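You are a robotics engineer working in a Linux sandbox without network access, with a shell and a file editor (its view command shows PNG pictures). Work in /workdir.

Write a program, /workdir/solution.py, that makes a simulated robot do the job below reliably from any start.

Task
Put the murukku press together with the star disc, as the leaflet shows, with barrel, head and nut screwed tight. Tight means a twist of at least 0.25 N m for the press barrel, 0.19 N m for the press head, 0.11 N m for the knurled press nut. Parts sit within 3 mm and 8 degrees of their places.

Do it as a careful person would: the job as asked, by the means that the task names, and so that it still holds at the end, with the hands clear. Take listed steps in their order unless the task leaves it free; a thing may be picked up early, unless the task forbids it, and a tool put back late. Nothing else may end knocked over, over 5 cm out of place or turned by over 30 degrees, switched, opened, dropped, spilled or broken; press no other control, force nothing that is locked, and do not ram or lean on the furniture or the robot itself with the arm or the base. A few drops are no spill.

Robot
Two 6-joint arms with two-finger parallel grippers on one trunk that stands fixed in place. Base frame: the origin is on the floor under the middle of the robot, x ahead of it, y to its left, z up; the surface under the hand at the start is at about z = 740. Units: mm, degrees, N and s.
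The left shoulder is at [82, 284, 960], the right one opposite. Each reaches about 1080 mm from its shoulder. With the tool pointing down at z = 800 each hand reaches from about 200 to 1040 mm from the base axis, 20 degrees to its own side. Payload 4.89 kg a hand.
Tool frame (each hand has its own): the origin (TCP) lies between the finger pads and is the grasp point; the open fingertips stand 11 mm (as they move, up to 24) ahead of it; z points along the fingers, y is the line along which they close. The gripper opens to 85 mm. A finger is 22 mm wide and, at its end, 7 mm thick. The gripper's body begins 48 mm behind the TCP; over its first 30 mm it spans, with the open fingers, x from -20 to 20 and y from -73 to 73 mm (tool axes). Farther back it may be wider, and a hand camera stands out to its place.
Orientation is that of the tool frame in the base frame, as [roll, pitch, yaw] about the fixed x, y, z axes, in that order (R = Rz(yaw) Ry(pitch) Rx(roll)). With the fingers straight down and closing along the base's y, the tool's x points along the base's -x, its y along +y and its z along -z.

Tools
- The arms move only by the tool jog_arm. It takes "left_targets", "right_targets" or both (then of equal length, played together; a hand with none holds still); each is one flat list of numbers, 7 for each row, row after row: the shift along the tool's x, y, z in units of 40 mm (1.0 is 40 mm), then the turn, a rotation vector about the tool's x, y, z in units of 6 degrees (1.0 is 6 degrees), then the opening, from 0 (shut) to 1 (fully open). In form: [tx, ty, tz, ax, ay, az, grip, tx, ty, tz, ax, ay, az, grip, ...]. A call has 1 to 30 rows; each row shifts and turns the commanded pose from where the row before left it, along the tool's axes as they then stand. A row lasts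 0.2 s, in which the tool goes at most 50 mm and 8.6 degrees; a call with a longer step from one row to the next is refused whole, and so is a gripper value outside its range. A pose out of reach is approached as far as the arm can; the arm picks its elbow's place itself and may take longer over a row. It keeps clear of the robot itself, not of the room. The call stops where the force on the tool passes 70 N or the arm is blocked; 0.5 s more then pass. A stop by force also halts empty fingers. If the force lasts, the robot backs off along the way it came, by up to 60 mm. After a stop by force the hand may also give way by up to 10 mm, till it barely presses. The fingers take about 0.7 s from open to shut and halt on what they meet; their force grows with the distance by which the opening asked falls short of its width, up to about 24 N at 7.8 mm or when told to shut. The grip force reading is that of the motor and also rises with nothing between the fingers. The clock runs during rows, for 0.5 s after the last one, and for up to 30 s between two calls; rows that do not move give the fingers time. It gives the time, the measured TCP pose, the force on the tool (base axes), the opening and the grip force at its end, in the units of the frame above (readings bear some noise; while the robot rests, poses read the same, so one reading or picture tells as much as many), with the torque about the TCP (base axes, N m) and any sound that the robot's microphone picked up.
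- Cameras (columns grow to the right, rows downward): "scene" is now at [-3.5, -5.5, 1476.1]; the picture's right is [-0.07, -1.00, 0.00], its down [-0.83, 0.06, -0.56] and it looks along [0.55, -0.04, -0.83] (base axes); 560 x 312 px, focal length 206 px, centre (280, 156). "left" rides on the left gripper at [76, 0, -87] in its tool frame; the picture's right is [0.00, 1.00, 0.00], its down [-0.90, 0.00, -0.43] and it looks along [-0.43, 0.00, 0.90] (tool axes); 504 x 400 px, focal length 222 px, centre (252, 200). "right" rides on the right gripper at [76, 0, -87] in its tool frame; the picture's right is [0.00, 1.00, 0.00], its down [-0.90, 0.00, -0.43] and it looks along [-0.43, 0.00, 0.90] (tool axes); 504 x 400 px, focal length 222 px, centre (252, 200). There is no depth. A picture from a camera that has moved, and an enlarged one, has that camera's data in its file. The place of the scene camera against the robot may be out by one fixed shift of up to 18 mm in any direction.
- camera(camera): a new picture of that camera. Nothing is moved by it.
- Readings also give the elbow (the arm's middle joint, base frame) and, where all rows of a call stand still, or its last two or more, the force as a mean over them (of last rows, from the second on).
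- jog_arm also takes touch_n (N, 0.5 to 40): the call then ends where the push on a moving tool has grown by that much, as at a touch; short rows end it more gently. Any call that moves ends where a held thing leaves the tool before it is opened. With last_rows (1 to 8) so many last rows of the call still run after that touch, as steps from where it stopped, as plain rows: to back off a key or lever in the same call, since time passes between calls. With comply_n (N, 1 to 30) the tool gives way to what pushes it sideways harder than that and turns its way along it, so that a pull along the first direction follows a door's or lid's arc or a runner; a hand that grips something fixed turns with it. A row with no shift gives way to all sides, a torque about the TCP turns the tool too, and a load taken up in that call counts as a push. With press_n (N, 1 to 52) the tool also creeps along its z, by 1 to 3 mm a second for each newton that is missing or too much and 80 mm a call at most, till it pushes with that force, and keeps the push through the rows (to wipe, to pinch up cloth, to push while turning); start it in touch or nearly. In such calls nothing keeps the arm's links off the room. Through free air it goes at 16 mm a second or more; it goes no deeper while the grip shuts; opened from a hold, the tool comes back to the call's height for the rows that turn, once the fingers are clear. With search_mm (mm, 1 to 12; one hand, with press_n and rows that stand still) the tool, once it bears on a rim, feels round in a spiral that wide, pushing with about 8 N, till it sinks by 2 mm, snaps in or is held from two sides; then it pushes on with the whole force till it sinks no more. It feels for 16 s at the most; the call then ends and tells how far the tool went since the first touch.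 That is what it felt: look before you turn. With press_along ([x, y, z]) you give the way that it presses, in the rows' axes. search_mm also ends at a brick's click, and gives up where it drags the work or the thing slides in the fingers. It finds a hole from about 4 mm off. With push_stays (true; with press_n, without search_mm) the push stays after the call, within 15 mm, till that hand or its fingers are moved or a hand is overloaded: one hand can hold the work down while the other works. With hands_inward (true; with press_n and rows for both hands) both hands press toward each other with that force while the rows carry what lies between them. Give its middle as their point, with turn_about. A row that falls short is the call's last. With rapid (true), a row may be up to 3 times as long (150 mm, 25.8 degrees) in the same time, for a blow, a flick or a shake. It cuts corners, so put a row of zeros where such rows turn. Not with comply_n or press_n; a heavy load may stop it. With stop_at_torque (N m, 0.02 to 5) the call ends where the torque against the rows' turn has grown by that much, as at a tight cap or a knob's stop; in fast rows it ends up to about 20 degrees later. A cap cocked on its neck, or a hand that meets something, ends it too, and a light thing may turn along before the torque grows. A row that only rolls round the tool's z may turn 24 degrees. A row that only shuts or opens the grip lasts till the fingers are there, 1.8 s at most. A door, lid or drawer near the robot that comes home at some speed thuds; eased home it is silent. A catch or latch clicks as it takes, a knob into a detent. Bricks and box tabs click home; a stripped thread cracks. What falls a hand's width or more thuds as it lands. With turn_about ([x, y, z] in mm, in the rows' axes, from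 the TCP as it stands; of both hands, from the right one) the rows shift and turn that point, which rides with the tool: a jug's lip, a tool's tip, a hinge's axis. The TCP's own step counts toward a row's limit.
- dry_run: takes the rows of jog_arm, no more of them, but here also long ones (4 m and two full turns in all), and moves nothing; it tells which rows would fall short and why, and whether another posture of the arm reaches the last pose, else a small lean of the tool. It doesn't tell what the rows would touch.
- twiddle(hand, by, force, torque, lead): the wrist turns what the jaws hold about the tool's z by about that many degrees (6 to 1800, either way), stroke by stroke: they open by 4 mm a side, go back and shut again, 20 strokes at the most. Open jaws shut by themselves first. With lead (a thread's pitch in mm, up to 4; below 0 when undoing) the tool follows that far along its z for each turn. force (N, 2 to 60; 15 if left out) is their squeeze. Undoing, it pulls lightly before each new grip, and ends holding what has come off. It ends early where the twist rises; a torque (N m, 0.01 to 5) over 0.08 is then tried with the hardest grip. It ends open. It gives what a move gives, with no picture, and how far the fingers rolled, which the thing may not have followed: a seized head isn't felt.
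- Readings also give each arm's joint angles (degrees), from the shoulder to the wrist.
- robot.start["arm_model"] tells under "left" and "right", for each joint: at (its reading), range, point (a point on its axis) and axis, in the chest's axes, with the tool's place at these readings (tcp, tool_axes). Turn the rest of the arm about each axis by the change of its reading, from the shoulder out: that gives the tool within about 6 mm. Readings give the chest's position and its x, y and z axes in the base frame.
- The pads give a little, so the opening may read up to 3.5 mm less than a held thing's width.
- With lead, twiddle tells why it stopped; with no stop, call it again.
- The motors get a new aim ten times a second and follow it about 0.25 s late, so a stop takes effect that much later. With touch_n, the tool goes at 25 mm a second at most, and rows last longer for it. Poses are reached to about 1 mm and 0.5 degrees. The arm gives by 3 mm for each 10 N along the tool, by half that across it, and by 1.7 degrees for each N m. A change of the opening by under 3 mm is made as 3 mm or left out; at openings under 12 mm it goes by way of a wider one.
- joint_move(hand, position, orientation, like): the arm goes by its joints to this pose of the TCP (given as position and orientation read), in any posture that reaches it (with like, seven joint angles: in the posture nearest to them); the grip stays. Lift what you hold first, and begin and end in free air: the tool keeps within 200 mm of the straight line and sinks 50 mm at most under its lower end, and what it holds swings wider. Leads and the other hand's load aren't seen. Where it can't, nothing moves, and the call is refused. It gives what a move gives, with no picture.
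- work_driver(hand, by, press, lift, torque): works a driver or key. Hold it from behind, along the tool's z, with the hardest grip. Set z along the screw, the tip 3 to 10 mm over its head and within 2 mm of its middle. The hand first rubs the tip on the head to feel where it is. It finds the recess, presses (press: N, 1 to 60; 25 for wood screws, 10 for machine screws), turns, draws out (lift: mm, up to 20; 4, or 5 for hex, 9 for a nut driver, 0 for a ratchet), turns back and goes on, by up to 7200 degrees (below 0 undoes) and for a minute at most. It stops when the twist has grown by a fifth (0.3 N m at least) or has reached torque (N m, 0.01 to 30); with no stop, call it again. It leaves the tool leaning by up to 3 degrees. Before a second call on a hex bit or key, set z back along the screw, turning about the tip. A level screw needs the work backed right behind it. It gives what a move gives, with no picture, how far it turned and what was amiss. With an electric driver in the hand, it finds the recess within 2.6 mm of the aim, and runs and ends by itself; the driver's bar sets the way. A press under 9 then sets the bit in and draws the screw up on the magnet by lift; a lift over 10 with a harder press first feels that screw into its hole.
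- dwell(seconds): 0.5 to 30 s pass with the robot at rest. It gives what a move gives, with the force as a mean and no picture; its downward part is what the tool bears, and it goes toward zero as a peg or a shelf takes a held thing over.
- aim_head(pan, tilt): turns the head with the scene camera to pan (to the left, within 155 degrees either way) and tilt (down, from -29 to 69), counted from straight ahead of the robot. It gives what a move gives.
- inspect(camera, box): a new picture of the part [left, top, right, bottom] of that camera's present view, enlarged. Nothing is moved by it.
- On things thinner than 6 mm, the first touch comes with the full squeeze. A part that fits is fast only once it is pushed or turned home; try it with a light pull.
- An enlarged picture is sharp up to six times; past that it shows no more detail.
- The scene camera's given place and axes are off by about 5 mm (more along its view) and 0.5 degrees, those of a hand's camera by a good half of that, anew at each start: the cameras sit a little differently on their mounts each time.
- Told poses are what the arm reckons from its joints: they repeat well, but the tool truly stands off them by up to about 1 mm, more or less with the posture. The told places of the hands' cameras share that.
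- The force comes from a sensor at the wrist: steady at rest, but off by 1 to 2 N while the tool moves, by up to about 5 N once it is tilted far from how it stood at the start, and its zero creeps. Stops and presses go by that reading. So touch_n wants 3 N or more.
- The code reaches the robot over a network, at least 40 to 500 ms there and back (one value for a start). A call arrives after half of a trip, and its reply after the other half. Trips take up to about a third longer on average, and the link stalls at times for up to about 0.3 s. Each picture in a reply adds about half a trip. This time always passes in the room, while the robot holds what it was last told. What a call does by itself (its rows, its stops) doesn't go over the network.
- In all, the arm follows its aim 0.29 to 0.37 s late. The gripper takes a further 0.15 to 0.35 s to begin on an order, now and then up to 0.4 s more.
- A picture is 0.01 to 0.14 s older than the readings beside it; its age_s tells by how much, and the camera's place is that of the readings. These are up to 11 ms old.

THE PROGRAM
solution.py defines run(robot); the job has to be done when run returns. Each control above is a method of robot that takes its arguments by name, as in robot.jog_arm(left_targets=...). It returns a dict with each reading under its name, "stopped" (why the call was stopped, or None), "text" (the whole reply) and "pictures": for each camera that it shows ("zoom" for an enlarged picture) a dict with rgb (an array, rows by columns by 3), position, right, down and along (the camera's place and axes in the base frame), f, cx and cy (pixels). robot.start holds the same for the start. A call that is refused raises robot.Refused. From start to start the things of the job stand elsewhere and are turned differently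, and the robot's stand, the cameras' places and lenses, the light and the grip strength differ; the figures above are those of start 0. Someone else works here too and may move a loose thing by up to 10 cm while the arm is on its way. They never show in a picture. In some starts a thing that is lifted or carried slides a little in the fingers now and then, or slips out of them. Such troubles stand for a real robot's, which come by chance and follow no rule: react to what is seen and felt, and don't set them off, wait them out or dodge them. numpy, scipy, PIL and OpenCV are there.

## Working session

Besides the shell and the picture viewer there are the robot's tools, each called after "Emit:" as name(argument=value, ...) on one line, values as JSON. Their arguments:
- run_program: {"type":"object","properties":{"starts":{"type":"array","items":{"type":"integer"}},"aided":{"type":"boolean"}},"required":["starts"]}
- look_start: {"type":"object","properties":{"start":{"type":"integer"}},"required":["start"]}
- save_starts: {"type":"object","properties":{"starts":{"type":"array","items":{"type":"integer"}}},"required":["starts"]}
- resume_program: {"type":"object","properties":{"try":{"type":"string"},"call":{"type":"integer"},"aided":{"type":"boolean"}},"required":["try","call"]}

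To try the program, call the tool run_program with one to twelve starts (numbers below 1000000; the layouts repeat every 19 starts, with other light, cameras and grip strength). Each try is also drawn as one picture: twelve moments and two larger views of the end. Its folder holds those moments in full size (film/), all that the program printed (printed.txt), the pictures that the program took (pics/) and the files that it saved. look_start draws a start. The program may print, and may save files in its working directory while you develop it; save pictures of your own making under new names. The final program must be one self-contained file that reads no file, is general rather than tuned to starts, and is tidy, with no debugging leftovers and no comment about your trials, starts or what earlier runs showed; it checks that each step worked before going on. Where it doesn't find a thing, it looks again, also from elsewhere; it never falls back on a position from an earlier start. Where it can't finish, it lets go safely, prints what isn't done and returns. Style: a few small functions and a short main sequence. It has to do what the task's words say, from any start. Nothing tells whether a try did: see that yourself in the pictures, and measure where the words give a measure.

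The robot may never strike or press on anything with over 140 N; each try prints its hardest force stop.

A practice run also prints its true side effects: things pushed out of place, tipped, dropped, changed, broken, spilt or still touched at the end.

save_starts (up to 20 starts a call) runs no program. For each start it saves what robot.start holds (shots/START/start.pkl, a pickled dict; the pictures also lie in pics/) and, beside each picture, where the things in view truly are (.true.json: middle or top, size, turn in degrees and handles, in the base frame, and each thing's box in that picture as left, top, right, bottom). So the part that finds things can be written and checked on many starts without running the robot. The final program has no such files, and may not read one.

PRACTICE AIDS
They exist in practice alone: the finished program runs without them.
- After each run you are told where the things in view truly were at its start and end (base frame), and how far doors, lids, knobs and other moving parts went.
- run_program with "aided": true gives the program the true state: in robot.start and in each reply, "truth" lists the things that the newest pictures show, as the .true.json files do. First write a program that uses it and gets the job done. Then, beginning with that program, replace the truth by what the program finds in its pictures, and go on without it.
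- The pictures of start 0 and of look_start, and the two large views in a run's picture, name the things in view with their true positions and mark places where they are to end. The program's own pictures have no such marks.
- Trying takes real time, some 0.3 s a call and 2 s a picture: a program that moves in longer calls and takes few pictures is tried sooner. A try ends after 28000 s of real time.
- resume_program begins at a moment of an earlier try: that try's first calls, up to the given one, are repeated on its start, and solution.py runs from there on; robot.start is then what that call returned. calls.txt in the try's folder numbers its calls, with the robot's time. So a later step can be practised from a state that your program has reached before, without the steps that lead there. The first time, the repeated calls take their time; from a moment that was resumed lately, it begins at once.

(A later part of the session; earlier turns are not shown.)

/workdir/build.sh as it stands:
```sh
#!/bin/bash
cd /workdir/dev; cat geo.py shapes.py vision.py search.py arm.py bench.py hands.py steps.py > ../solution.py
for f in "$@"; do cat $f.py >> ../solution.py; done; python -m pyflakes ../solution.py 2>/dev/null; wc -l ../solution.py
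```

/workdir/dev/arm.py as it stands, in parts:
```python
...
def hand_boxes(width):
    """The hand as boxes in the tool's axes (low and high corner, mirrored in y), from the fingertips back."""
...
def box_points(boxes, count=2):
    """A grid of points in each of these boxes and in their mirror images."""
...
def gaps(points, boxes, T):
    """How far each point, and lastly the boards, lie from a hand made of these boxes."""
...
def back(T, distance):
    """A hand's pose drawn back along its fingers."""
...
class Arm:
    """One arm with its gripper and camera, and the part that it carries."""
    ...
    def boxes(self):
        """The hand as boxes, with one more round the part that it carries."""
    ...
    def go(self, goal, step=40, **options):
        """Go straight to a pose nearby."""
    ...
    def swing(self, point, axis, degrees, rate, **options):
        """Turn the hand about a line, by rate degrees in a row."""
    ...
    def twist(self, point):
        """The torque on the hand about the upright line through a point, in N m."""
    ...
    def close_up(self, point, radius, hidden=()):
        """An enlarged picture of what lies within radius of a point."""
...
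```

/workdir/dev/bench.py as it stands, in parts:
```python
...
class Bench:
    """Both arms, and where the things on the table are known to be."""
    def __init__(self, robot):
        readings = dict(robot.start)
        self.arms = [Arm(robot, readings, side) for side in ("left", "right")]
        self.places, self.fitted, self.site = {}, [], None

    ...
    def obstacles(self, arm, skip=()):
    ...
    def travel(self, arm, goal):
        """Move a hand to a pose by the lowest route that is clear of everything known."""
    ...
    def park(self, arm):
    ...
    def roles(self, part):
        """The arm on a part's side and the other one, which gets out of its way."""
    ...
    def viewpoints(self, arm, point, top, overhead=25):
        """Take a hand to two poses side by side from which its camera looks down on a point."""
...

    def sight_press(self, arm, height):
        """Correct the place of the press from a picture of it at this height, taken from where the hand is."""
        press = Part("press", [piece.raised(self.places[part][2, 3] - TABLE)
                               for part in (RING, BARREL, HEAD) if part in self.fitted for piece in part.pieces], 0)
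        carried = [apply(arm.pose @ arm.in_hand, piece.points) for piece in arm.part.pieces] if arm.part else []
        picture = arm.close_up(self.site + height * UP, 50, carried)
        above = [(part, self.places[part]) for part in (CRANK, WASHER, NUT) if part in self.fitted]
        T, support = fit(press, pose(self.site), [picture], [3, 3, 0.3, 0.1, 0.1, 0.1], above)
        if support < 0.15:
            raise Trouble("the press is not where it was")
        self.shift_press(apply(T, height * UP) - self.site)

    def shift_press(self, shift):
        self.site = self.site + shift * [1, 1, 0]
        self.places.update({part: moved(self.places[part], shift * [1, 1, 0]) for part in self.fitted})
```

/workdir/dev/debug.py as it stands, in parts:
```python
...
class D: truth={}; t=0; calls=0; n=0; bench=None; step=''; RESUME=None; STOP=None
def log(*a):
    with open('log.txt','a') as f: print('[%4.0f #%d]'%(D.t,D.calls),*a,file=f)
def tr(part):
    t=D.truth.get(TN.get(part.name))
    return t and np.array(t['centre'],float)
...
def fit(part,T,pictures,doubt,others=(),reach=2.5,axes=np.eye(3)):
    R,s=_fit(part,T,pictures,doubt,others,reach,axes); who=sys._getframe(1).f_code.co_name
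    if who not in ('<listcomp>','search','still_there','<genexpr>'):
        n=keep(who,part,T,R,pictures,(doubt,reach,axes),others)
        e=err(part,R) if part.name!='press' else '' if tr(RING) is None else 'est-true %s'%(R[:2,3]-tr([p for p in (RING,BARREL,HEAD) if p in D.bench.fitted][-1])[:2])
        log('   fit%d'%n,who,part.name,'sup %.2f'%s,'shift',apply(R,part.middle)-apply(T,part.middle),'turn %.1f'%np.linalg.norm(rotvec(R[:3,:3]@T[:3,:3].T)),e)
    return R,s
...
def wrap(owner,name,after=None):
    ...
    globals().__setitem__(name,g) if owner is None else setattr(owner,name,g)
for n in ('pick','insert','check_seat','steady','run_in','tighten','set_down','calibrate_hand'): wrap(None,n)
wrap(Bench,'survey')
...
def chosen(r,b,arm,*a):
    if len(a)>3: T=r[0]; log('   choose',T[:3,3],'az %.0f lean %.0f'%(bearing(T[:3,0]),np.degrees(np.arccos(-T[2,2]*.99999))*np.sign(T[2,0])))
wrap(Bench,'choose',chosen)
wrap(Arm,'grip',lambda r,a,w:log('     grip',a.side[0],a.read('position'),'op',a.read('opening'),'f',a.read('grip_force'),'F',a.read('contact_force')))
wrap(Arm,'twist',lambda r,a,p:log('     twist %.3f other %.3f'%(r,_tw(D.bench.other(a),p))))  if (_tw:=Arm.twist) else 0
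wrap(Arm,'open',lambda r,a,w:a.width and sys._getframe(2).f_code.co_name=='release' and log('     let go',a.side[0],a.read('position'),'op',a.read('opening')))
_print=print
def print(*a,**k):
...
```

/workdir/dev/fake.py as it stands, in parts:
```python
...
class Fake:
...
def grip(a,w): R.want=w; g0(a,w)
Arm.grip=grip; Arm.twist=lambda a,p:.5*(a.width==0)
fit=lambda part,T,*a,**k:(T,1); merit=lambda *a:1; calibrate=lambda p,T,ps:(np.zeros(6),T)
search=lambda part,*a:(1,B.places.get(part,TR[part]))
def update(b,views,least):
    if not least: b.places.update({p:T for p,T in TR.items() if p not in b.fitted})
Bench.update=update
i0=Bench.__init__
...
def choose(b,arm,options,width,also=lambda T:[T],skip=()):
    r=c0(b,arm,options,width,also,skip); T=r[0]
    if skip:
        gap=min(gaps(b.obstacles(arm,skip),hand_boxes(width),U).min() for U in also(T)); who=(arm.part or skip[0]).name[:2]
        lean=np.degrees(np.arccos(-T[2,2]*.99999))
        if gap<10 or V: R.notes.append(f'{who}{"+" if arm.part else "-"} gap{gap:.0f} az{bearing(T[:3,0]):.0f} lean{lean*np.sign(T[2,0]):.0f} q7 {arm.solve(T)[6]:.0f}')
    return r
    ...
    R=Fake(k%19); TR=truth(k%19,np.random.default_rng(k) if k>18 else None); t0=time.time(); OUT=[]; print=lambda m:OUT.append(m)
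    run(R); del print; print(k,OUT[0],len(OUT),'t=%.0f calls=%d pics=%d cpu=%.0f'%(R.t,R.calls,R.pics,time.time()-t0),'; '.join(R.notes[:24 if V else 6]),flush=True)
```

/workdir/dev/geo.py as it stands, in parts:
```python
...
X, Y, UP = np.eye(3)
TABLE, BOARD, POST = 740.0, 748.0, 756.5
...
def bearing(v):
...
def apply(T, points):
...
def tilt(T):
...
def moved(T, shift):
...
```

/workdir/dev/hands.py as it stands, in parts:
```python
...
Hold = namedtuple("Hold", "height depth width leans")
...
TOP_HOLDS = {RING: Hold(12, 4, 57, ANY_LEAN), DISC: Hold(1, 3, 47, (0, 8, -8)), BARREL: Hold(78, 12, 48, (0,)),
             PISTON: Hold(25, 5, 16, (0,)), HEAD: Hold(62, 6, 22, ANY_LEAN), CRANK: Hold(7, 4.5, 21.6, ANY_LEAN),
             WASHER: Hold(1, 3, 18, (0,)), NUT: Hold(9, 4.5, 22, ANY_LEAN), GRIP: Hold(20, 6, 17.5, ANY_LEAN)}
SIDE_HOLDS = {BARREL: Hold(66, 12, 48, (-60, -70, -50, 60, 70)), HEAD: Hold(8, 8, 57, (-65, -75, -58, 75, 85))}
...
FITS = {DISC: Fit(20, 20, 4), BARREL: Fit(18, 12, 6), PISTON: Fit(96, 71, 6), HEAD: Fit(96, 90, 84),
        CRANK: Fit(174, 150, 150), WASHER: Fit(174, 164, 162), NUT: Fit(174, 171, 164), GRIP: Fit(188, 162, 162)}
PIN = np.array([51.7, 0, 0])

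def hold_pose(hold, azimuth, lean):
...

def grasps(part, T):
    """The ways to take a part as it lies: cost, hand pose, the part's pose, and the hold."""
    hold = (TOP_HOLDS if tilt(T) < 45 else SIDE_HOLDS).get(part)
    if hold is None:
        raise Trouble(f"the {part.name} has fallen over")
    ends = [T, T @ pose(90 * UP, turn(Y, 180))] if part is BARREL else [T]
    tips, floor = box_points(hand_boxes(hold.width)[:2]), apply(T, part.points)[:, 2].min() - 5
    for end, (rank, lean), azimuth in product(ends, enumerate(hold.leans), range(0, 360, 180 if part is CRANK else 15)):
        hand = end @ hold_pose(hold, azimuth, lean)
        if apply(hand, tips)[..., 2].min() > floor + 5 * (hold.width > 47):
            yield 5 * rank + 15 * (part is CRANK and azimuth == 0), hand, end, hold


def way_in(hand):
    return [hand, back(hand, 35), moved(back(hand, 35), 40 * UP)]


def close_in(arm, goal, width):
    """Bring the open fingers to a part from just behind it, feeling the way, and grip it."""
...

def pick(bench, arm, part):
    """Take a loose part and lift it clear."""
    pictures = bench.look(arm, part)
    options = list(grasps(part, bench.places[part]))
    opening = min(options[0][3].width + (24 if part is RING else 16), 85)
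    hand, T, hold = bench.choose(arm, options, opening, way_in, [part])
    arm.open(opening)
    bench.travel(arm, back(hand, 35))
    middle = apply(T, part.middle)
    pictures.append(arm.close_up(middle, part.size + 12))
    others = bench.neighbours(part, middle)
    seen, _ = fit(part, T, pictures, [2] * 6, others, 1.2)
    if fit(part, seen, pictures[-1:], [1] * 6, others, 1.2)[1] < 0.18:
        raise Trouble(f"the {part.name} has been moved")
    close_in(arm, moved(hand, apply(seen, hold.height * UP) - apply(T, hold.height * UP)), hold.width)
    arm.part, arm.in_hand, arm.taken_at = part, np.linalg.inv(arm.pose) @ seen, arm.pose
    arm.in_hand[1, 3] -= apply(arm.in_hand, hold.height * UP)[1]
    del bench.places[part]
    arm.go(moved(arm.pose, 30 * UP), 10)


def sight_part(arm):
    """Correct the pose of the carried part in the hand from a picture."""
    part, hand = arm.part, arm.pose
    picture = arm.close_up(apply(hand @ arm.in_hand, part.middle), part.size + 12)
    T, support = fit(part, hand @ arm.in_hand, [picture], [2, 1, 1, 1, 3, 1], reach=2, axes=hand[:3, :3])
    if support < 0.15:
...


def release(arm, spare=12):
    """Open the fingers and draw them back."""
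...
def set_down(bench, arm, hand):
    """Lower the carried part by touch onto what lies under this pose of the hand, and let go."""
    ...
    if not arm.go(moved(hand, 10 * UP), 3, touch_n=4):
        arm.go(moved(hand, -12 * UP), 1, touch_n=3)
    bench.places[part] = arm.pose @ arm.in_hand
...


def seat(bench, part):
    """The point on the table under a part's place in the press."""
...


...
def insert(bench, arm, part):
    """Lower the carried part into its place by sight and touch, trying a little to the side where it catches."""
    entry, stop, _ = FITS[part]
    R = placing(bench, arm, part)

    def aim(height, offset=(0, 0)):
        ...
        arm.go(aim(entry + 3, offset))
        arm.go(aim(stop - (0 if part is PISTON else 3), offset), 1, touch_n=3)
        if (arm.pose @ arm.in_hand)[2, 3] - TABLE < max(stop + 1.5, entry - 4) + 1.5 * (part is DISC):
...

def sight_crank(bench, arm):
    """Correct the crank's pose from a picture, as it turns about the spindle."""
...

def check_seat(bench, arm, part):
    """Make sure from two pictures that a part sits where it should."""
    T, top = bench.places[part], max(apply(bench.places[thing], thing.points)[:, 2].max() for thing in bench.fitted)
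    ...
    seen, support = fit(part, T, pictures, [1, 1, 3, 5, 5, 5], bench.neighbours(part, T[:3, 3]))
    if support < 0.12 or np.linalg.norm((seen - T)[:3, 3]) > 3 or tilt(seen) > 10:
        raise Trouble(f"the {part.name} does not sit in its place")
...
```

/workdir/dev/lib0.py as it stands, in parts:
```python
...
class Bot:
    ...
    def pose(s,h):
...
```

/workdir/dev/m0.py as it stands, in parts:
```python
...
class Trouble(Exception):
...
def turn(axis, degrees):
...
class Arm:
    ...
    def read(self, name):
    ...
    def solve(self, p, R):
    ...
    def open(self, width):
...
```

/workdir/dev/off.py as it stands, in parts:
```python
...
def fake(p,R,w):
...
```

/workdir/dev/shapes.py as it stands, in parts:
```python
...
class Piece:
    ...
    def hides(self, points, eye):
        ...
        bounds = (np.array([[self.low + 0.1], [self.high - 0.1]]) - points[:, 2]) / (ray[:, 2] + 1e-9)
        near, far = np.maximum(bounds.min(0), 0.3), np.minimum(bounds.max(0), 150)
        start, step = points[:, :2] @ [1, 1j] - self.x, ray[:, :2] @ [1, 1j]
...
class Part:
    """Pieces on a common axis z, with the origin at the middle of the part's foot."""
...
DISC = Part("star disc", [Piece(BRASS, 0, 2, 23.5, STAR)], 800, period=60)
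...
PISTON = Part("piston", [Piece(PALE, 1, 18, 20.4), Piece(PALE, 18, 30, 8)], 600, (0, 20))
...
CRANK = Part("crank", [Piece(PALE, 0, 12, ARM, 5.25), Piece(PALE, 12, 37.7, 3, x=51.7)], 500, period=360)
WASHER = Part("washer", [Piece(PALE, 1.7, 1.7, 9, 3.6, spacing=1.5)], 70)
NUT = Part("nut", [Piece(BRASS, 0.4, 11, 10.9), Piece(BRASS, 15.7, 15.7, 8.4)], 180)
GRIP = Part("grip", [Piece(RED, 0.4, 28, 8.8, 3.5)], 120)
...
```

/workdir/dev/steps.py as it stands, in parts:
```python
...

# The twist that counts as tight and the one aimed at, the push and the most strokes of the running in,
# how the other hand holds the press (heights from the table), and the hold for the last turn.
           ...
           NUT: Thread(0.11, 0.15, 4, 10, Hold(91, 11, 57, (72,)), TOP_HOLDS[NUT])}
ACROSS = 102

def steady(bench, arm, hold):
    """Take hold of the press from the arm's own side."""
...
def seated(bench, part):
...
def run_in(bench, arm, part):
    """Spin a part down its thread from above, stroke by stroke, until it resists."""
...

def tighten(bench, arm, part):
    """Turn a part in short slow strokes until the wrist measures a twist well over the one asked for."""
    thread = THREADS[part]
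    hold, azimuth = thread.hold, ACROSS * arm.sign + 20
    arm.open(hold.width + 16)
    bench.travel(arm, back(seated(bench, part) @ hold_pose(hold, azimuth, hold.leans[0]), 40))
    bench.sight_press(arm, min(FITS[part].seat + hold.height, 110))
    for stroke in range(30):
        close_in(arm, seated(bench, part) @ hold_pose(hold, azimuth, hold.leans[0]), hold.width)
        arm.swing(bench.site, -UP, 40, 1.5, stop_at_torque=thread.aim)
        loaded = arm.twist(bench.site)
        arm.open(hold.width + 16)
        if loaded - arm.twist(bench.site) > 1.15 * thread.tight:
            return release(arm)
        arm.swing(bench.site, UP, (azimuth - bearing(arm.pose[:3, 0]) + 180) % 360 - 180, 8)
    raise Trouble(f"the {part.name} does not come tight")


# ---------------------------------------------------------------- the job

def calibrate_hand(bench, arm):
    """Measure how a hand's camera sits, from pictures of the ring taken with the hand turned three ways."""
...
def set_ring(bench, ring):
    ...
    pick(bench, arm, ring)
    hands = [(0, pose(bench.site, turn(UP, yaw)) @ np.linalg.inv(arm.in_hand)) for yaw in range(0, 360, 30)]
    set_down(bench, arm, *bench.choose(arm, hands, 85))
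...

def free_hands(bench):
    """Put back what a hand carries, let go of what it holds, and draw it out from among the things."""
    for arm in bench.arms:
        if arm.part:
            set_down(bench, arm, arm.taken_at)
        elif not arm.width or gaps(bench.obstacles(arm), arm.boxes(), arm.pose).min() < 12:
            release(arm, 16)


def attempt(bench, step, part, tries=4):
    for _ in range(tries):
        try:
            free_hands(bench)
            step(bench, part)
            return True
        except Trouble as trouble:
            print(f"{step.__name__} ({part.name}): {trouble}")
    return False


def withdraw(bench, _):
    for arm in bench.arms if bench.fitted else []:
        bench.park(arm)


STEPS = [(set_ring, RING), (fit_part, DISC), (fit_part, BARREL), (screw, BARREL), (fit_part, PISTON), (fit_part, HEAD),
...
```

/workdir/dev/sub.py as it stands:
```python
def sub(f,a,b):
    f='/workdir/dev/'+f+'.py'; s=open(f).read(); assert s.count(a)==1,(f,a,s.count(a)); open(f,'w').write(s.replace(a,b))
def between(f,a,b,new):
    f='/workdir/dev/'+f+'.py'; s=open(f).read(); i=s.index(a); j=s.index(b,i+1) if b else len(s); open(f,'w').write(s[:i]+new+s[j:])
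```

```bash
cd /workdir && python3 - <<'E'
exec(open('dev/sub.py').read())
sub('shapes',"np.minimum(bounds.max(0), 150)","np.minimum(bounds.max(0), 600)")
sub('bench',"self.places, self.fitted, self.site = {}, [], None","self.places, self.fitted, self.site, self.worker = {}, [], None, None")
between('bench',"    def sight_press(","    def shift_press",'''    def press(self):
        """The round parts that are fitted so far, as one part."""
        return Part("press", [piece.raised(self.places[part][2, 3] - TABLE)
                              for part in (RING, BARREL, HEAD) if part in self.fitted for piece in part.pieces], 0)

    def sight_press(self, arm, height):
        """Correct the place of the press from a picture of it at this height, taken from where the hand is."""
        carried = [apply(arm.pose @ arm.in_hand, piece.points) for piece in arm.part.pieces] if arm.part else []
        picture = arm.close_up(self.site + height * UP, 50, carried)
        above = [(part, self.places[part]) for part in (CRANK, WASHER, NUT) if part in self.fitted]
        T, support = fit(self.press(), pose(self.site), [picture], [3, 3, 0.3, 0.1, 0.1, 0.1], above)
        if support < 0.15:
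            raise Trouble("the press is not where it was")
        self.shift_press(apply(T, height * UP) - self.site)

    def find_press(self):
        """Look for the press from high above, as it may have been moved."""
        arm, press = self.worker, self.press()
        self.park(self.other(arm))
        arm.open(85)
        pictures = [arm.close_up(self.site, 170) for _ in self.viewpoints(arm, self.site, TABLE + 210)]
        score, T = search(press, pictures, self.site, 110, 2.5, [TABLE])
        if score < 0.1:
            raise Trouble("the press is nowhere to be seen")
        self.shift_press(apply(T, press.middle) - self.site)

''')
sub('hands',"PIN = np.array([51.7, 0, 0])","PIN, END_OVER_END = np.array([51.7, 0, 0]), pose(90 * UP, turn(Y, 180))")
sub('hands',"[T, T @ pose(90 * UP, turn(Y, 180))] if part is BARREL else [T]","[T, T @ END_OVER_END] if part is BARREL and tilt(T) > 45 else [T]")
sub('hands','''    """Take a loose part and lift it clear."""''','''    """Take a loose part and lift it clear; tells whether it stood upright."""''')
sub('hands','''    arm.part, arm.in_hand, arm.taken_at = part, np.linalg.inv(arm.pose) @ seen, arm.pose
    arm.in_hand[1, 3] -= apply(arm.in_hand, hold.height * UP)[1]
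    del bench.places[part]
    arm.go(moved(arm.pose, 30 * UP), 10)
''','''    carry(arm, part, seen, hold)
    del bench.places[part]
    arm.go(moved(arm.pose, 30 * UP), 10)
    return tilt(T) < 45


def carry(arm, part, T, hold):
    """Note how a part lies in the fingers that have just closed on it."""
    arm.part, arm.in_hand, arm.taken_at = part, np.linalg.inv(arm.pose) @ T, arm.pose
    arm.in_hand[1, 3] -= apply(arm.in_hand, hold.height * UP)[1]
''')
sub('hands','''def seat(bench, part):''','''def stand(bench, arm, spots):
    """Stand the carried part upright on the freest of these spots on the table."""
    points, options = bench.obstacles(arm), []
    for spot, yaw in product(spots, range(0, 360, 20)):
        room = np.linalg.norm((points - spot)[points[:, 2] < TABLE + 100, :2], axis=1).min()
        if room > 42:
            options.append((max(80 - room, 0), pose(spot, turn(UP, yaw)) @ np.linalg.inv(arm.in_hand)))
    set_down(bench, arm, *bench.choose(arm, options, arm.read("opening") + 12))


def stand_aside(bench, arm):
    bench.park(bench.other(arm))
    stand(bench, arm, [bench.site + turn(UP, angle) @ X * 100 for angle in range(-180, 1, 30)])


def turn_over(bench, giver):
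    """Pass the barrel from one hand to the other, which takes it by its far end and stands it aside."""
    taker, hold = bench.other(giver), TOP_HOLDS[BARREL]
    giver.go(moved(giver.pose, 30 * UP), 5)
    T = pose([bench.site[0], bench.site[1] - 45 * giver.sign, 930], turn(X, -90 * giver.sign))
    bench.travel(giver, *bench.choose(giver, [(0, T @ hold_pose(hold, azimuth, 0)) for azimuth in (0, 180)], 60))
    sight_part(giver)
    T = giver.pose @ giver.in_hand @ END_OVER_END
    taker.open(70)
    hand, = bench.choose(taker, [(0, T @ hold_pose(hold, azimuth, 0)) for azimuth in range(0, 360, 15)], 70)
    bench.travel(taker, back(hand, 50))
    close_in(taker, hand, hold.width)
    carry(taker, BARREL, T, hold)
    release(giver, 20)
    stand_aside(bench, taker)


def seat(bench, part):''')
between('hands',"        arm.go(aim(stop - (0 if","def sight_crank",'''        arm.go(aim(stop - (0 if part is PISTON else 6), offset), 1, touch_n=3)
        height = (arm.pose @ arm.in_hand)[2, 3] - TABLE
        if height < max(stop + 1.5, entry - 4) + 1.5 * (part is DISC):
            return height, R
    raise Trouble(f"the {part.name} does not go into its place")


''')
sub('hands','''trying a little to the side where it catches."""''','''trying a little to the side where it catches.

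    Returns the height that its foot came to, and how it is turned."""''')
between('hands',"    if support < 0.12 or np.linalg.norm((seen - T)",None,'''    bench.places[part] = seen if part is CRANK else T
    return support > 0.12 and np.linalg.norm(apply(seen - T, part.middle)) < 3.5 and tilt(seen) < 10
''')
sub('hands','''def check_seat(bench, arm, part):
    """Make sure from two pictures that a part sits where it should."""''','''def sits(bench, arm, part):
    """Whether two pictures show a part where it should sit."""''')
between('steps',"def tighten(","# ---------------------------------------------------------------- the job",'''def tighten(bench, arm, part):
    """Turn a part in small steps until the wrist twice measures a twist well over the one asked for."""
    thread = THREADS[part]
    hold, azimuth = thread.hold, ACROSS * arm.sign + 20
    arm.open(hold.width + 16)
    bench.travel(arm, back(seated(bench, part) @ hold_pose(hold, azimuth, hold.leans[0]), 40))
    bench.sight_press(arm, min(FITS[part].seat + hold.height, 110))
    for _ in range(4):
        close_in(arm, seated(bench, part) @ hold_pose(hold, azimuth, hold.leans[0]), hold.width)
        twists = [-np.inf]
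        while len(twists) < 24 and min(twists[-2:]) < thread.aim:
            arm.swing(bench.site, -UP, 2, 1)
            twists.append(arm.twist(bench.site) - zero)
        arm.open(hold.width + 16)
        if min(twists[-2:]) >= thread.aim:
            return release(arm)
        arm.swing(bench.site, UP, (azimuth - bearing(arm.pose[:3, 0]) + 180) % 360 - 180, 8)
    raise Trouble(f"the {part.name} does not come tight")


''')
sub('steps','''    for _ in range(4):
        close_in(arm, seated''','''    zero = np.mean([arm.go(arm.pose) or arm.twist(bench.site) for _ in range(4)])
    for _ in range(4):
        close_in(arm, seated''')
between('steps',"# The twist that counts","ACROSS = ",'''# The twist aimed at, the push and the most strokes of the running in, how the other hand holds the press
# (heights from the table), and the hold for the last turn.
Thread = namedtuple("Thread", "aim push strokes steady hold")
THREADS = {BARREL: Thread(0.3, 8, 5, Hold(16.3, 9.5, 57, (62,)), Hold(88, 9, 48, (0,))),
           HEAD: Thread(0.26, 6, 5, Hold(47, 12, 48, (70,)), Hold(5, 11, 57, (-50,))),
           NUT: Thread(0.13, 4, 10, Hold(91, 11, 57, (72,)), TOP_HOLDS[NUT])}
''')
between('steps',"    hands = [(0, pose(bench.site, turn","def free_hands",'''    stand(bench, arm, [bench.site])
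    bench.fitted.append(ring)
    bench.places[ring], bench.worker = pose(bench.site), arm
    calibrate_hand(bench, arm)
    calibrate_hand(bench, other)


def check_seat(bench, part):
    """See that a part sits in its place; if it doesn't, it counts as loose again."""
    if not (sits(bench, bench.worker, part) or sits(bench, bench.worker, part)):
        bench.fitted.remove(part)
        raise Trouble(f"the {part.name} does not sit in its place")


def fit_part(bench, part):
    """Fetch a part, stand it up first if it lies, put it in its place and see that it sits there.

    Only one end of the barrel has the ring's thread: the other one sinks too deep, and is turned up."""
    _, stop, end = FITS[part]
    for _ in range(4):
        if part in bench.fitted:
            return check_seat(bench, part)
        arm, other = bench.roles(part)
        if part is GRIP:
            steady(bench, other, THREADS[NUT].steady)
        if not pick(bench, arm, part):
            stand_aside(bench, arm)
            continue
        height, R = insert(bench, arm, part)
        if part is BARREL and height < (stop + end) / 2:
            turn_over(bench, arm)
            continue
        bench.places[part], bench.worker = pose(seat(bench, part) + (stop if part in THREADS else end) * UP, R), arm
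        bench.fitted.append(part)
        release(arm, 7 if part is PISTON else 12)
    raise Trouble(f"the {part.name} does not catch the thread")


def screw(bench, part):
    """Run a part in, then tighten it while the other hand holds the press."""
    if part not in bench.fitted:
        fit_part(bench, part)
    arm, other = bench.worker, bench.other(bench.worker)
    bench.park(other)
    if part is NUT:
        steady(bench, other, THREADS[part].steady)
    run_in(bench, arm, part)
    steady(bench, other, THREADS[part].steady)
    tighten(bench, arm, part)
    release(other, 30)
    bench.park(other)
    if not sits(bench, arm, part):
        raise Trouble(f"the {part.name} is not screwed down")
    if part is NUT:
        sight_crank(bench, arm)


''')
between('steps',"def free_hands","def withdraw",'''def free_hands(bench):
    """Put down what a hand carries, let go of what it holds, and draw it out from among the things."""
    for arm in sorted(bench.arms, key=lambda arm: arm.part is not None):
        if arm.part in SIDE_HOLDS:
            stand_aside(bench, arm)
        elif arm.part:
            set_down(bench, arm, arm.taken_at)
        elif not arm.width or gaps(bench.obstacles(arm), arm.boxes(), arm.pose).min() < 12:
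            release(arm, 16)


def attempt(bench, step, part, tries=5):
    for again in range(tries):
        try:
            free_hands(bench)
            if again and bench.fitted and step is not withdraw:
                bench.find_press()
            step(bench, part)
            return True
        except Trouble as trouble:
            print(f"{step.__name__} ({part.name}): {trouble}")
    return False


''')
sub('debug',"'pick','insert','check_seat','steady','run_in','tighten','set_down','calibrate_hand'","'pick','insert','sits','steady','run_in','tighten','set_down','calibrate_hand','turn_over'")
sub('debug',"wrap(Arm,'twist',lambda r,a,p:log('     twist %.3f other %.3f'%(r,_tw(D.bench.other(a),p))))  if (_tw:=Arm.twist) else 0","""_tw=Arm.twist; D.tw=[]
wrap(Arm,'twist',lambda r,a,p:D.tw.append('%.2f'%r))
wrap(None,'insert',lambda r,*a:log('   height %.1f'%r[0]))""")
sub('debug',"wrap(Arm,'open',lambda r,a,w:a.width and","wrap(Arm,'open',lambda r,a,w:D.tw and (log('     twists',*D.tw),D.tw.clear()) or a.width and")
sub('debug',"part.name!='press' else ''","part.name!='press' else ''")
sub('debug',"def tr(part):\n","def tr(part):\n")
sub('fake',"Arm.twist=lambda a,p:.5*(a.width==0)","""Arm.twist=lambda a,p:.5*(a.width==0)
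n0=insert
def insert(b,a,p):
    h,Q=n0(b,a,p)
    if p is BARREL: R.flips=getattr(R,'flips',0)+1; h=6 if R.flips==1 else 12
    return h,Q""")
sub('fake',"search=lambda part,*a:(1,B.places.get(part,TR[part]))","search=lambda part,*a:(1,pose(B.site) if part.name=='press' else B.places.get(part,TR[part]))")
E
./build.sh && timeout 550 python3 dev/fake.py "range(10)" 2>&1 | cut -c1-250 > /tmp/f1 & cd /workdir; sleep 2; timeout 550 python3 dev/fake.py "range(10,19)" 2>&1 | cut -c1-250 > /tmp/f2; wait; cat /tmp/f1 /tmp/f2
```

```text
1204 ../solution.py
0 fit_part (barrel): the right hand has no room 12 t=443 calls=234 pics=101 cpu=7 l unreachable [521. -58. 802.]; l unreachable [521. -58. 799.]
1 fit_part (barrel): the left hand has no room 12 t=467 calls=241 pics=102 cpu=7 l unreachable [ 425. -104.  806.]; l unreachable [ 425. -104.  802.]; l unreachable [ 425. -104.  799.]
2 fit_part (barrel): the right hand has no room 12 t=445 calls=234 pics=101 cpu=6 l unreachable [716. -50. 802.]; l unreachable [716. -50. 799.]
3 fit_part (barrel): the left hand has no room 12 t=466 calls=242 pics=102 cpu=7 l unreachable [ 471. -158.  806.]; l unreachable [ 471. -158.  801.]; l unreachable [ 471. -158.  799.]
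4 fit_part (barrel): the right hand has no room 12 t=442 calls=234 pics=101 cpu=7 l unreachable [500. -55. 801.]; l unreachable [500. -55. 799.]
5 fit_part (barrel): the right hand has no room 12 t=443 calls=234 pics=101 cpu=7 l unreachable [603. -56. 801.]; l unreachable [603. -56. 799.]
6 fit_part (barrel): the left hand has no room 12 t=466 calls=241 pics=102 cpu=7 l unreachable [ 484. -111.  806.]; l unreachable [ 484. -111.  801.]; l unreachable [ 484. -111.  799.]
7 fit_part (barrel): the left hand has no room 12 t=470 calls=241 pics=102 cpu=7 l unreachable [ 471. -108.  806.]; l unreachable [ 471. -108.  802.]; l unreachable [ 471. -108.  799.]
8 fit_part (barrel): the right hand has no room 12 t=446 calls=236 pics=101 cpu=7 l unreachable [488. -61. 802.]; l unreachable [488. -61. 799.]
9 fit_part (barrel): the left hand has no room 12 t=464 calls=239 pics=102 cpu=7 l unreachable [ 453. -201.  806.]; l unreachable [ 453. -201.  802.]; l unreachable [ 453. -201.  799.]
10 fit_part (barrel): the right hand has no room 12 t=443 calls=235 pics=101 cpu=7 l unreachable [521. -58. 802.]; l unreachable [521. -58. 799.]
11 fit_part (barrel): the right hand has no room 12 t=445 calls=236 pics=101 cpu=7 l unreachable [559. -58. 801.]; l unreachable [559. -58. 799.]
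12 fit_part (barrel): the right hand has no room 2 t=853 calls=449 pics=179 cpu=10 l unreachable [ 511. -101.  806.]; l unreachable [ 511. -101.  802.]; l unreachable [ 511. -101.  799.]
13 fit_part (barrel): the left hand has no room 11 t=174 calls=87 pics=52 cpu=4 
14 fit_part (barrel): the left hand has no room 11 t=174 calls=86 pics=52 cpu=4 
15 fit_part (barrel): the right hand has no room 12 t=444 calls=236 pics=101 cpu=7 l unreachable [ 664. -106.  801.]; l unreachable [ 664. -106.  799.]
16 fit_part (barrel): the right hand has no room 12 t=447 calls=236 pics=101 cpu=7 l unreachable [471. -58. 802.]; l unreachable [471. -58. 799.]
17 fit_part (barrel): the left hand has no room 12 t=456 calls=239 pics=102 cpu=7 ba- gap10 az-140 lean30 q7 31; l unreachable [ 571. -108.  802.]; l unreachable [ 571. -108.  799.]
18 fit_part (barrel): the right hand has no room 12 t=445 calls=234 pics=101 cpu=7 l unreachable [471. -58. 806.]; l unreachable [471. -58. 801.]; l unreachable [471. -58. 799.]
```

```bash
cd /workdir && python3 dev/fake.py "(13,14)" v | cut -c1-400; cat > /tmp/h.py <<'E'
import sys; sys.argv=['x','()']
exec(open('/workdir/dev/fake.py').read())
R=Fake(0); b=Bench(R); hold=TOP_HOLDS[BARREL]
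print(b.arms[0].model['range'].tolist())
for site in ((460,-100),(525,35),(730,40)):
  for yaw,pitch,z in ((0,0,930),(30,0,930),(-30,0,930),(40,0,960),(-40,0,960),(0,25,1020),(0,-25,1020)):
    T=pose([*site,z],turn(UP,yaw)@turn(X,-90+pitch))@pose(-45*UP)
    out=[]
    for a,U in zip(b.arms,(T,T@END_OVER_END)):
        q=a.solve(U@hold_pose(hold,0,0)); q2=a.solve(back(U@hold_pose(hold,0,0),50)); out.append(None if q is None or q2 is None else q)
    print(site,yaw,pitch,*out)
E
python3 /tmp/h.py
```

```text
13 fit_part (barrel): the left hand has no room 11 t=174 calls=87 pics=52 cpu=4 ri- gap43 az180 lean0 q7 34; st- gap23 az180 lean0 q7 14; st+ gap48 az180 lean0 q7 32; ba- gap17 az174 lean20 q7 4
14 fit_part (barrel): the left hand has no room 11 t=174 calls=86 pics=52 cpu=4 ri- gap43 az180 lean0 q7 22; st- gap23 az180 lean0 q7 0; st+ gap48 az-180 lean-0 q7 20; ba- gap36 az151 lean20 q7 -27
[[-170.0, 170.0], [-95.0, 112.0], [0.0, 0.0], [2.0, 164.0], [-66.0, 273.0], [-170.0, 170.0], [-175.0, 175.0]]
(460, -100) 0 0 None [-14.  22.   0. 124.  56.  14. -90.]
(460, -100) 30 0 None [ -6.  36.   0.  98.  44.  36. -90.]
(460, -100) -30 0 [14. 42.  0. 86. 39. 16. 90.] None
(460, -100) 40 0 None [ -3.  38.   0.  89.  37.  43. -90.]
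(460, -100) -40 0 [16. 46.  0. 75. 30. 24. 90.] None
(460, -100) 0 25 [  17.   14.    0.  122.  169.   30. -144.] [ -10.   42.    0.  109.   -8.   27. -156.]
(460, -100) 0 -25 None [-10.  -6.   0. 128. 100.  27. -24.]
(525, 35) 0 0 [ -4.  29.   0. 111.  51.   4.  90.] None
(525, 35) 30 0 None [  7.  46.   0.  79.  35.  23. -90.]
(525, 35) -30 0 [ 0. 44.  0. 83. 37. 30. 90.] None
(525, 35) 40 0 None [  9.  50.   0.  66.  26.  31. -90.]
(525, 35) -40 0 [ 3. 47.  0. 72. 29. 37. 90.] None
(525, 35) 0 25 None [  8.  38.   0. 123. 145. -26. -18.]
(525, 35) 0 -25 None [  8.  13.   0. 118. 148.  26.  18.]
(730, 40) 0 0 [-3. 50.  0. 71. 31.  3. 90.] None
(730, 40) 30 0 None None
(730, 40) -30 0 None None
(730, 40) 40 0 [  3.  53.   0. 104. 246.  43. -90.] None
(730, 40) -40 0 None [ 12.  54.   0.  98. 242.  52.  90.]
(730, 40) 0 25 None [  6.  52.   0.  88. 128. -26. -13.]
(730, 40) 0 -25 None [  6.  35.   0.  83. 131.  26.  13.]
```

```bash
cd /workdir
python3 - <<'E'
exec(open('dev/sub.py').read())
between('hands',"def stand(bench","def seat(",'''def put(bench, arm, spots, slants):
    """Put the carried part on the freest of these spots on the table, at the least of these slants that leaves room."""
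    points, part, options = bench.obstacles(arm), arm.part, []
    for spot, slant, sign, yaw in product(spots, slants, (1, -1), range(0, 360, 30)):
        room = np.linalg.norm((points - spot)[points[:, 2] < TABLE + 100, :2], axis=1).min()
        T = pose(R=turn(UP, yaw) @ turn(arm.in_hand[1, :3], sign * slant)) @ pose(-part.middle)
        if room > 55 or len(spots) == 1:
            options.append((max(80 - room, 0) + 2 * slant,
                            moved(T, spot - UP * apply(T, part.points)[:, 2].min()) @ np.linalg.inv(arm.in_hand)))
    set_down(bench, arm, *bench.choose(arm, options, arm.read("opening") + 12))
    if max(slants) < 45:
        bench.places[part] = pose(bench.places[part][:3, 3] * [1, 1, 0] + TABLE * UP)


def put_aside(bench, arm, slants=None):
    """Put the carried part beside the press; unless told otherwise, so that it comes to stand upright."""
    bench.park(bench.other(arm))
    spots = [bench.site + turn(UP, angle) @ X * 100 for angle in (0, -30, -60, -90, -120, -150, 180)]
    put(bench, arm, spots, slants or ((0, 15, 25, 32) if arm.part is HEAD else (0, 10)))


def turn_over(bench, arm):
    """Lay the standing barrel down, take it by its other end and stand it up again."""
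    pick(bench, arm, BARREL, UP)
    put_aside(bench, arm, [90])
    pick(bench, arm, BARREL, -bench.places[BARREL][:3, 2])
    put_aside(bench, arm)


''')
between('hands',"def grasps(","def way_in",'''def grasps(part, T, towards):
    """The ways to take a part as it lies: cost, hand pose, the part's pose, and the hold."""
    hold = (TOP_HOLDS if tilt(T) < 45 and not np.any(towards) else SIDE_HOLDS).get(part)
    if hold is None:
        raise Trouble(f"the {part.name} has fallen over")
    ends = [T, T @ pose(90 * UP, turn(Y, 180))] if hold is SIDE_HOLDS[BARREL] else [T]
    tips, floor = box_points(hand_boxes(hold.width)[:2]), apply(T, part.points)[:, 2].min() - 5
    for end, (rank, lean), azimuth in product(ends, enumerate(hold.leans), range(0, 360, 180 if part is CRANK else 15)):
        hand = end @ hold_pose(hold, azimuth, lean)
        if end[:3, 2] @ towards >= 0 and apply(hand, tips)[..., 2].min() > floor + 5 * (hold.width > 47):
            yield 5 * rank + 15 * (part is CRANK and azimuth == 0), hand, end, hold


''')
sub('hands',"PIN, END_OVER_END = np.array([51.7, 0, 0]), pose(90 * UP, turn(Y, 180))","PIN = np.array([51.7, 0, 0])")
sub('hands','''def pick(bench, arm, part):
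    """Take a loose part and lift it clear; tells whether it stood upright."""''','''def pick(bench, arm, part, towards=np.zeros(3)):
    """Take a loose part and lift it clear; tells whether it stood upright.

    Given a direction, it is taken from the side by the end that points that way."""''')
sub('hands',"grasps(part, bench.places[part]))","grasps(part, bench.places[part], towards))")
between('hands',"    carry(arm, part, seen, hold)","def sight_part",'''    arm.part, arm.in_hand, arm.taken_at = part, np.linalg.inv(arm.pose) @ seen, arm.pose
    arm.in_hand[1, 3] -= apply(arm.in_hand, hold.height * UP)[1]
    del bench.places[part]
    arm.go(moved(arm.pose, 30 * UP), 10)
    return tilt(T) < 45


''')
sub('hands',"arm.go(moved(hand, -12 * UP), 1, touch_n=3)","arm.go(moved(hand, -8 * UP), 1, touch_n=3)")
between('steps',"    _, stop, end = FITS[part]","def screw",'''    _, stop, end = FITS[part]
    for _ in range(4):
        if part in bench.fitted:
            return check_seat(bench, part)
        arm, other = bench.roles(part)
        if part is GRIP:
            steady(bench, other, THREADS[NUT].steady)
        if not pick(bench, arm, part):
            put_aside(bench, arm)
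            continue
        height, R = insert(bench, arm, part)
        caught = part in THREADS and height > (stop + end) / 2
        bench.places[part], bench.worker = pose(seat(bench, part) + (stop if caught else end) * UP, R), arm
        release(arm, 7 if part is PISTON else 12)
        if part is BARREL and not caught:
            turn_over(bench, arm)
        else:
            bench.fitted.append(part)
    raise Trouble(f"the {part.name} does not catch the thread")


''')
sub('steps',"    stand(bench, arm, [bench.site])","    put(bench, arm, [bench.site], [0])")
sub('steps',"            stand_aside(bench, arm)\n        elif","            put_aside(bench, arm)\n        elif")
sub('debug',"    if len(a)>3: T=r[0];","    if len(a)>3 or arm.part: T=r[0];")
sub('fake',"    if skip:\n","    if skip or arm.part:\n")
E
./build.sh && timeout 550 python3 dev/fake.py "range(10)" 2>&1 | cut -c1-250 > /tmp/f1 & cd /workdir; sleep 2; timeout 550 python3 dev/fake.py "range(10,19)" 2>&1 | cut -c1-250 > /tmp/f2; wait; cat /tmp/f1 /tmp/f2
```

```text
1199 ../solution.py
0 Done. 1 t=946 calls=495 pics=192 cpu=12 l unreachable [521. -58. 803.]
1 Done. 1 t=944 calls=496 pics=192 cpu=12 l unreachable [ 425. -104.  806.]; l unreachable [ 425. -104.  803.]; r unreachable [ 408. -148.  823.]
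2 Done. 1 t=947 calls=495 pics=192 cpu=11 
3 Done. 1 t=951 calls=498 pics=192 cpu=11 l unreachable [ 471. -158.  806.]; l unreachable [ 471. -158.  803.]
4 Done. 1 t=940 calls=494 pics=192 cpu=11 l unreachable [500. -55. 803.]
5 Done. 1 t=940 calls=494 pics=192 cpu=12 l unreachable [603. -56. 803.]
6 Done. 1 t=957 calls=497 pics=192 cpu=12 l unreachable [ 484. -111.  806.]; l unreachable [ 484. -111.  803.]
7 Done. 1 t=951 calls=496 pics=192 cpu=13 l unreachable [ 471. -108.  806.]; l unreachable [ 471. -108.  803.]
8 Done. 1 t=949 calls=498 pics=192 cpu=14 l unreachable [488. -61. 803.]
9 fit_part (barrel): a pose is out of the right arm's reach 11 t=284 calls=159 pics=71 cpu=10 l unreachable [ 453. -201.  806.]; l unreachable [ 453. -201.  803.]
10 Done. 1 t=938 calls=495 pics=192 cpu=12 l unreachable [521. -58. 803.]
11 Done. 1 t=945 calls=496 pics=192 cpu=11 l unreachable [559. -58. 803.]
12 Done. 1 t=905 calls=476 pics=187 cpu=10 l unreachable [ 511. -101.  806.]; l unreachable [ 511. -101.  803.]
13 Done. 1 t=951 calls=498 pics=192 cpu=11 l unreachable [ 573. -161.  806.]
14 Done. 1 t=948 calls=496 pics=192 cpu=11 
15 Done. 1 t=941 calls=496 pics=192 cpu=11 l unreachable [ 664. -106.  803.]
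16 Done. 1 t=948 calls=497 pics=192 cpu=12 l unreachable [471. -58. 803.]
17 Done. 1 t=939 calls=494 pics=192 cpu=13 ba- gap10 az-140 lean30 q7 31; l unreachable [ 571. -108.  803.]
18 Done. 1 t=943 calls=494 pics=192 cpu=13 l unreachable [471. -58. 806.]; l unreachable [471. -58. 803.]
```

```bash
cd /workdir && sed -i 's/^    run(R); del print/    if "t" in sys.argv: Trouble.__init__=lambda s,m:traceback.print_stack(limit=5) or Exception.__init__(s,m)\n    run(R); del print/' dev/fake.py && python3 dev/fake.py "(9,)" v t 2>&1 | cut -c1-600 | grep -v '^  File.*fake' | sed -n '1,12p;$p'
```

```text
  File "<string>", line 917, in put_aside
  File "<string>", line 908, in put
  File "<string>", line 892, in set_down
  File "<string>", line 665, in travel
    if "t" in sys.argv: Trouble.__init__=lambda s,m:traceback.print_stack(limit=5) or Exception.__init__(s,m)
  File "<string>", line 917, in put_aside
  File "<string>", line 908, in put
  File "<string>", line 892, in set_down
  File "<string>", line 665, in travel
    if "t" in sys.argv: Trouble.__init__=lambda s,m:traceback.print_stack(limit=5) or Exception.__init__(s,m)
  File "<string>", line 917, in put_aside
  File "<string>", line 908, in put
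9 fit_part (barrel): a pose is out of the right arm's reach 11 t=284 calls=159 pics=71 cpu=9 ri- gap43 az180 lean0 q7 12; ri+ gap39 az180 lean0 q7 23; st- gap23 az176 lean0 q7 22; st+ gap48 az180 lean-0 q7 41; ba- gap40 az130 lean30 q7 -20; ba+ gap19 az120 lean-60 q7 -9; l unreachable [ 453. -201.  806.]; l unreachable [ 453. -201.  803.]; ba- gap61 az180 lean0 q7 11; ba+ gap108 az180 lean0 q7 23; ba- gap25 az-135 lean-60 q7 -22; ba+ gap31 az135 lean30 q7 38; ba- gap14 az-45 lean30 q7 -108; ba+ gap19 az-120 lean-60 q7 -76; ba+ gap19 az-120 lean-60 q7 -76; ba+ gap19 az-120 lean-60 q7 -76; ba+ g
```

```bash
cd /workdir && python3 - <<'E'
exec(open('dev/sub.py').read())
sub('hands','''*bench.choose(arm, options, arm.read("opening") + 12))''','''*bench.choose(arm, options, arm.read("opening") + 12, way_in))''')
sub('hands',"return [hand, back(hand, 35), moved(back(hand, 35), 40 * UP)]","return [hand, moved(hand, 30 * UP), back(hand, 40), moved(back(hand, 40), 35 * UP)]")
E
./build.sh && (timeout 550 python3 dev/fake.py "range(0,30,2)" 2>&1 | cut -c1-70 > /tmp/f1 & timeout 550 python3 dev/fake.py "range(1,30,2)" 2>&1 | cut -c1-70 > /tmp/f2; wait; cat /tmp/f1 /tmp/f2 | grep -v Done); ./build.sh debug; (while true; do free -m | awk 'NR==2{print $3}'; sleep 20; done > /tmp/mem.txt &)
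```

```text
1199 ../solution.py
1299 ../solution.py
```

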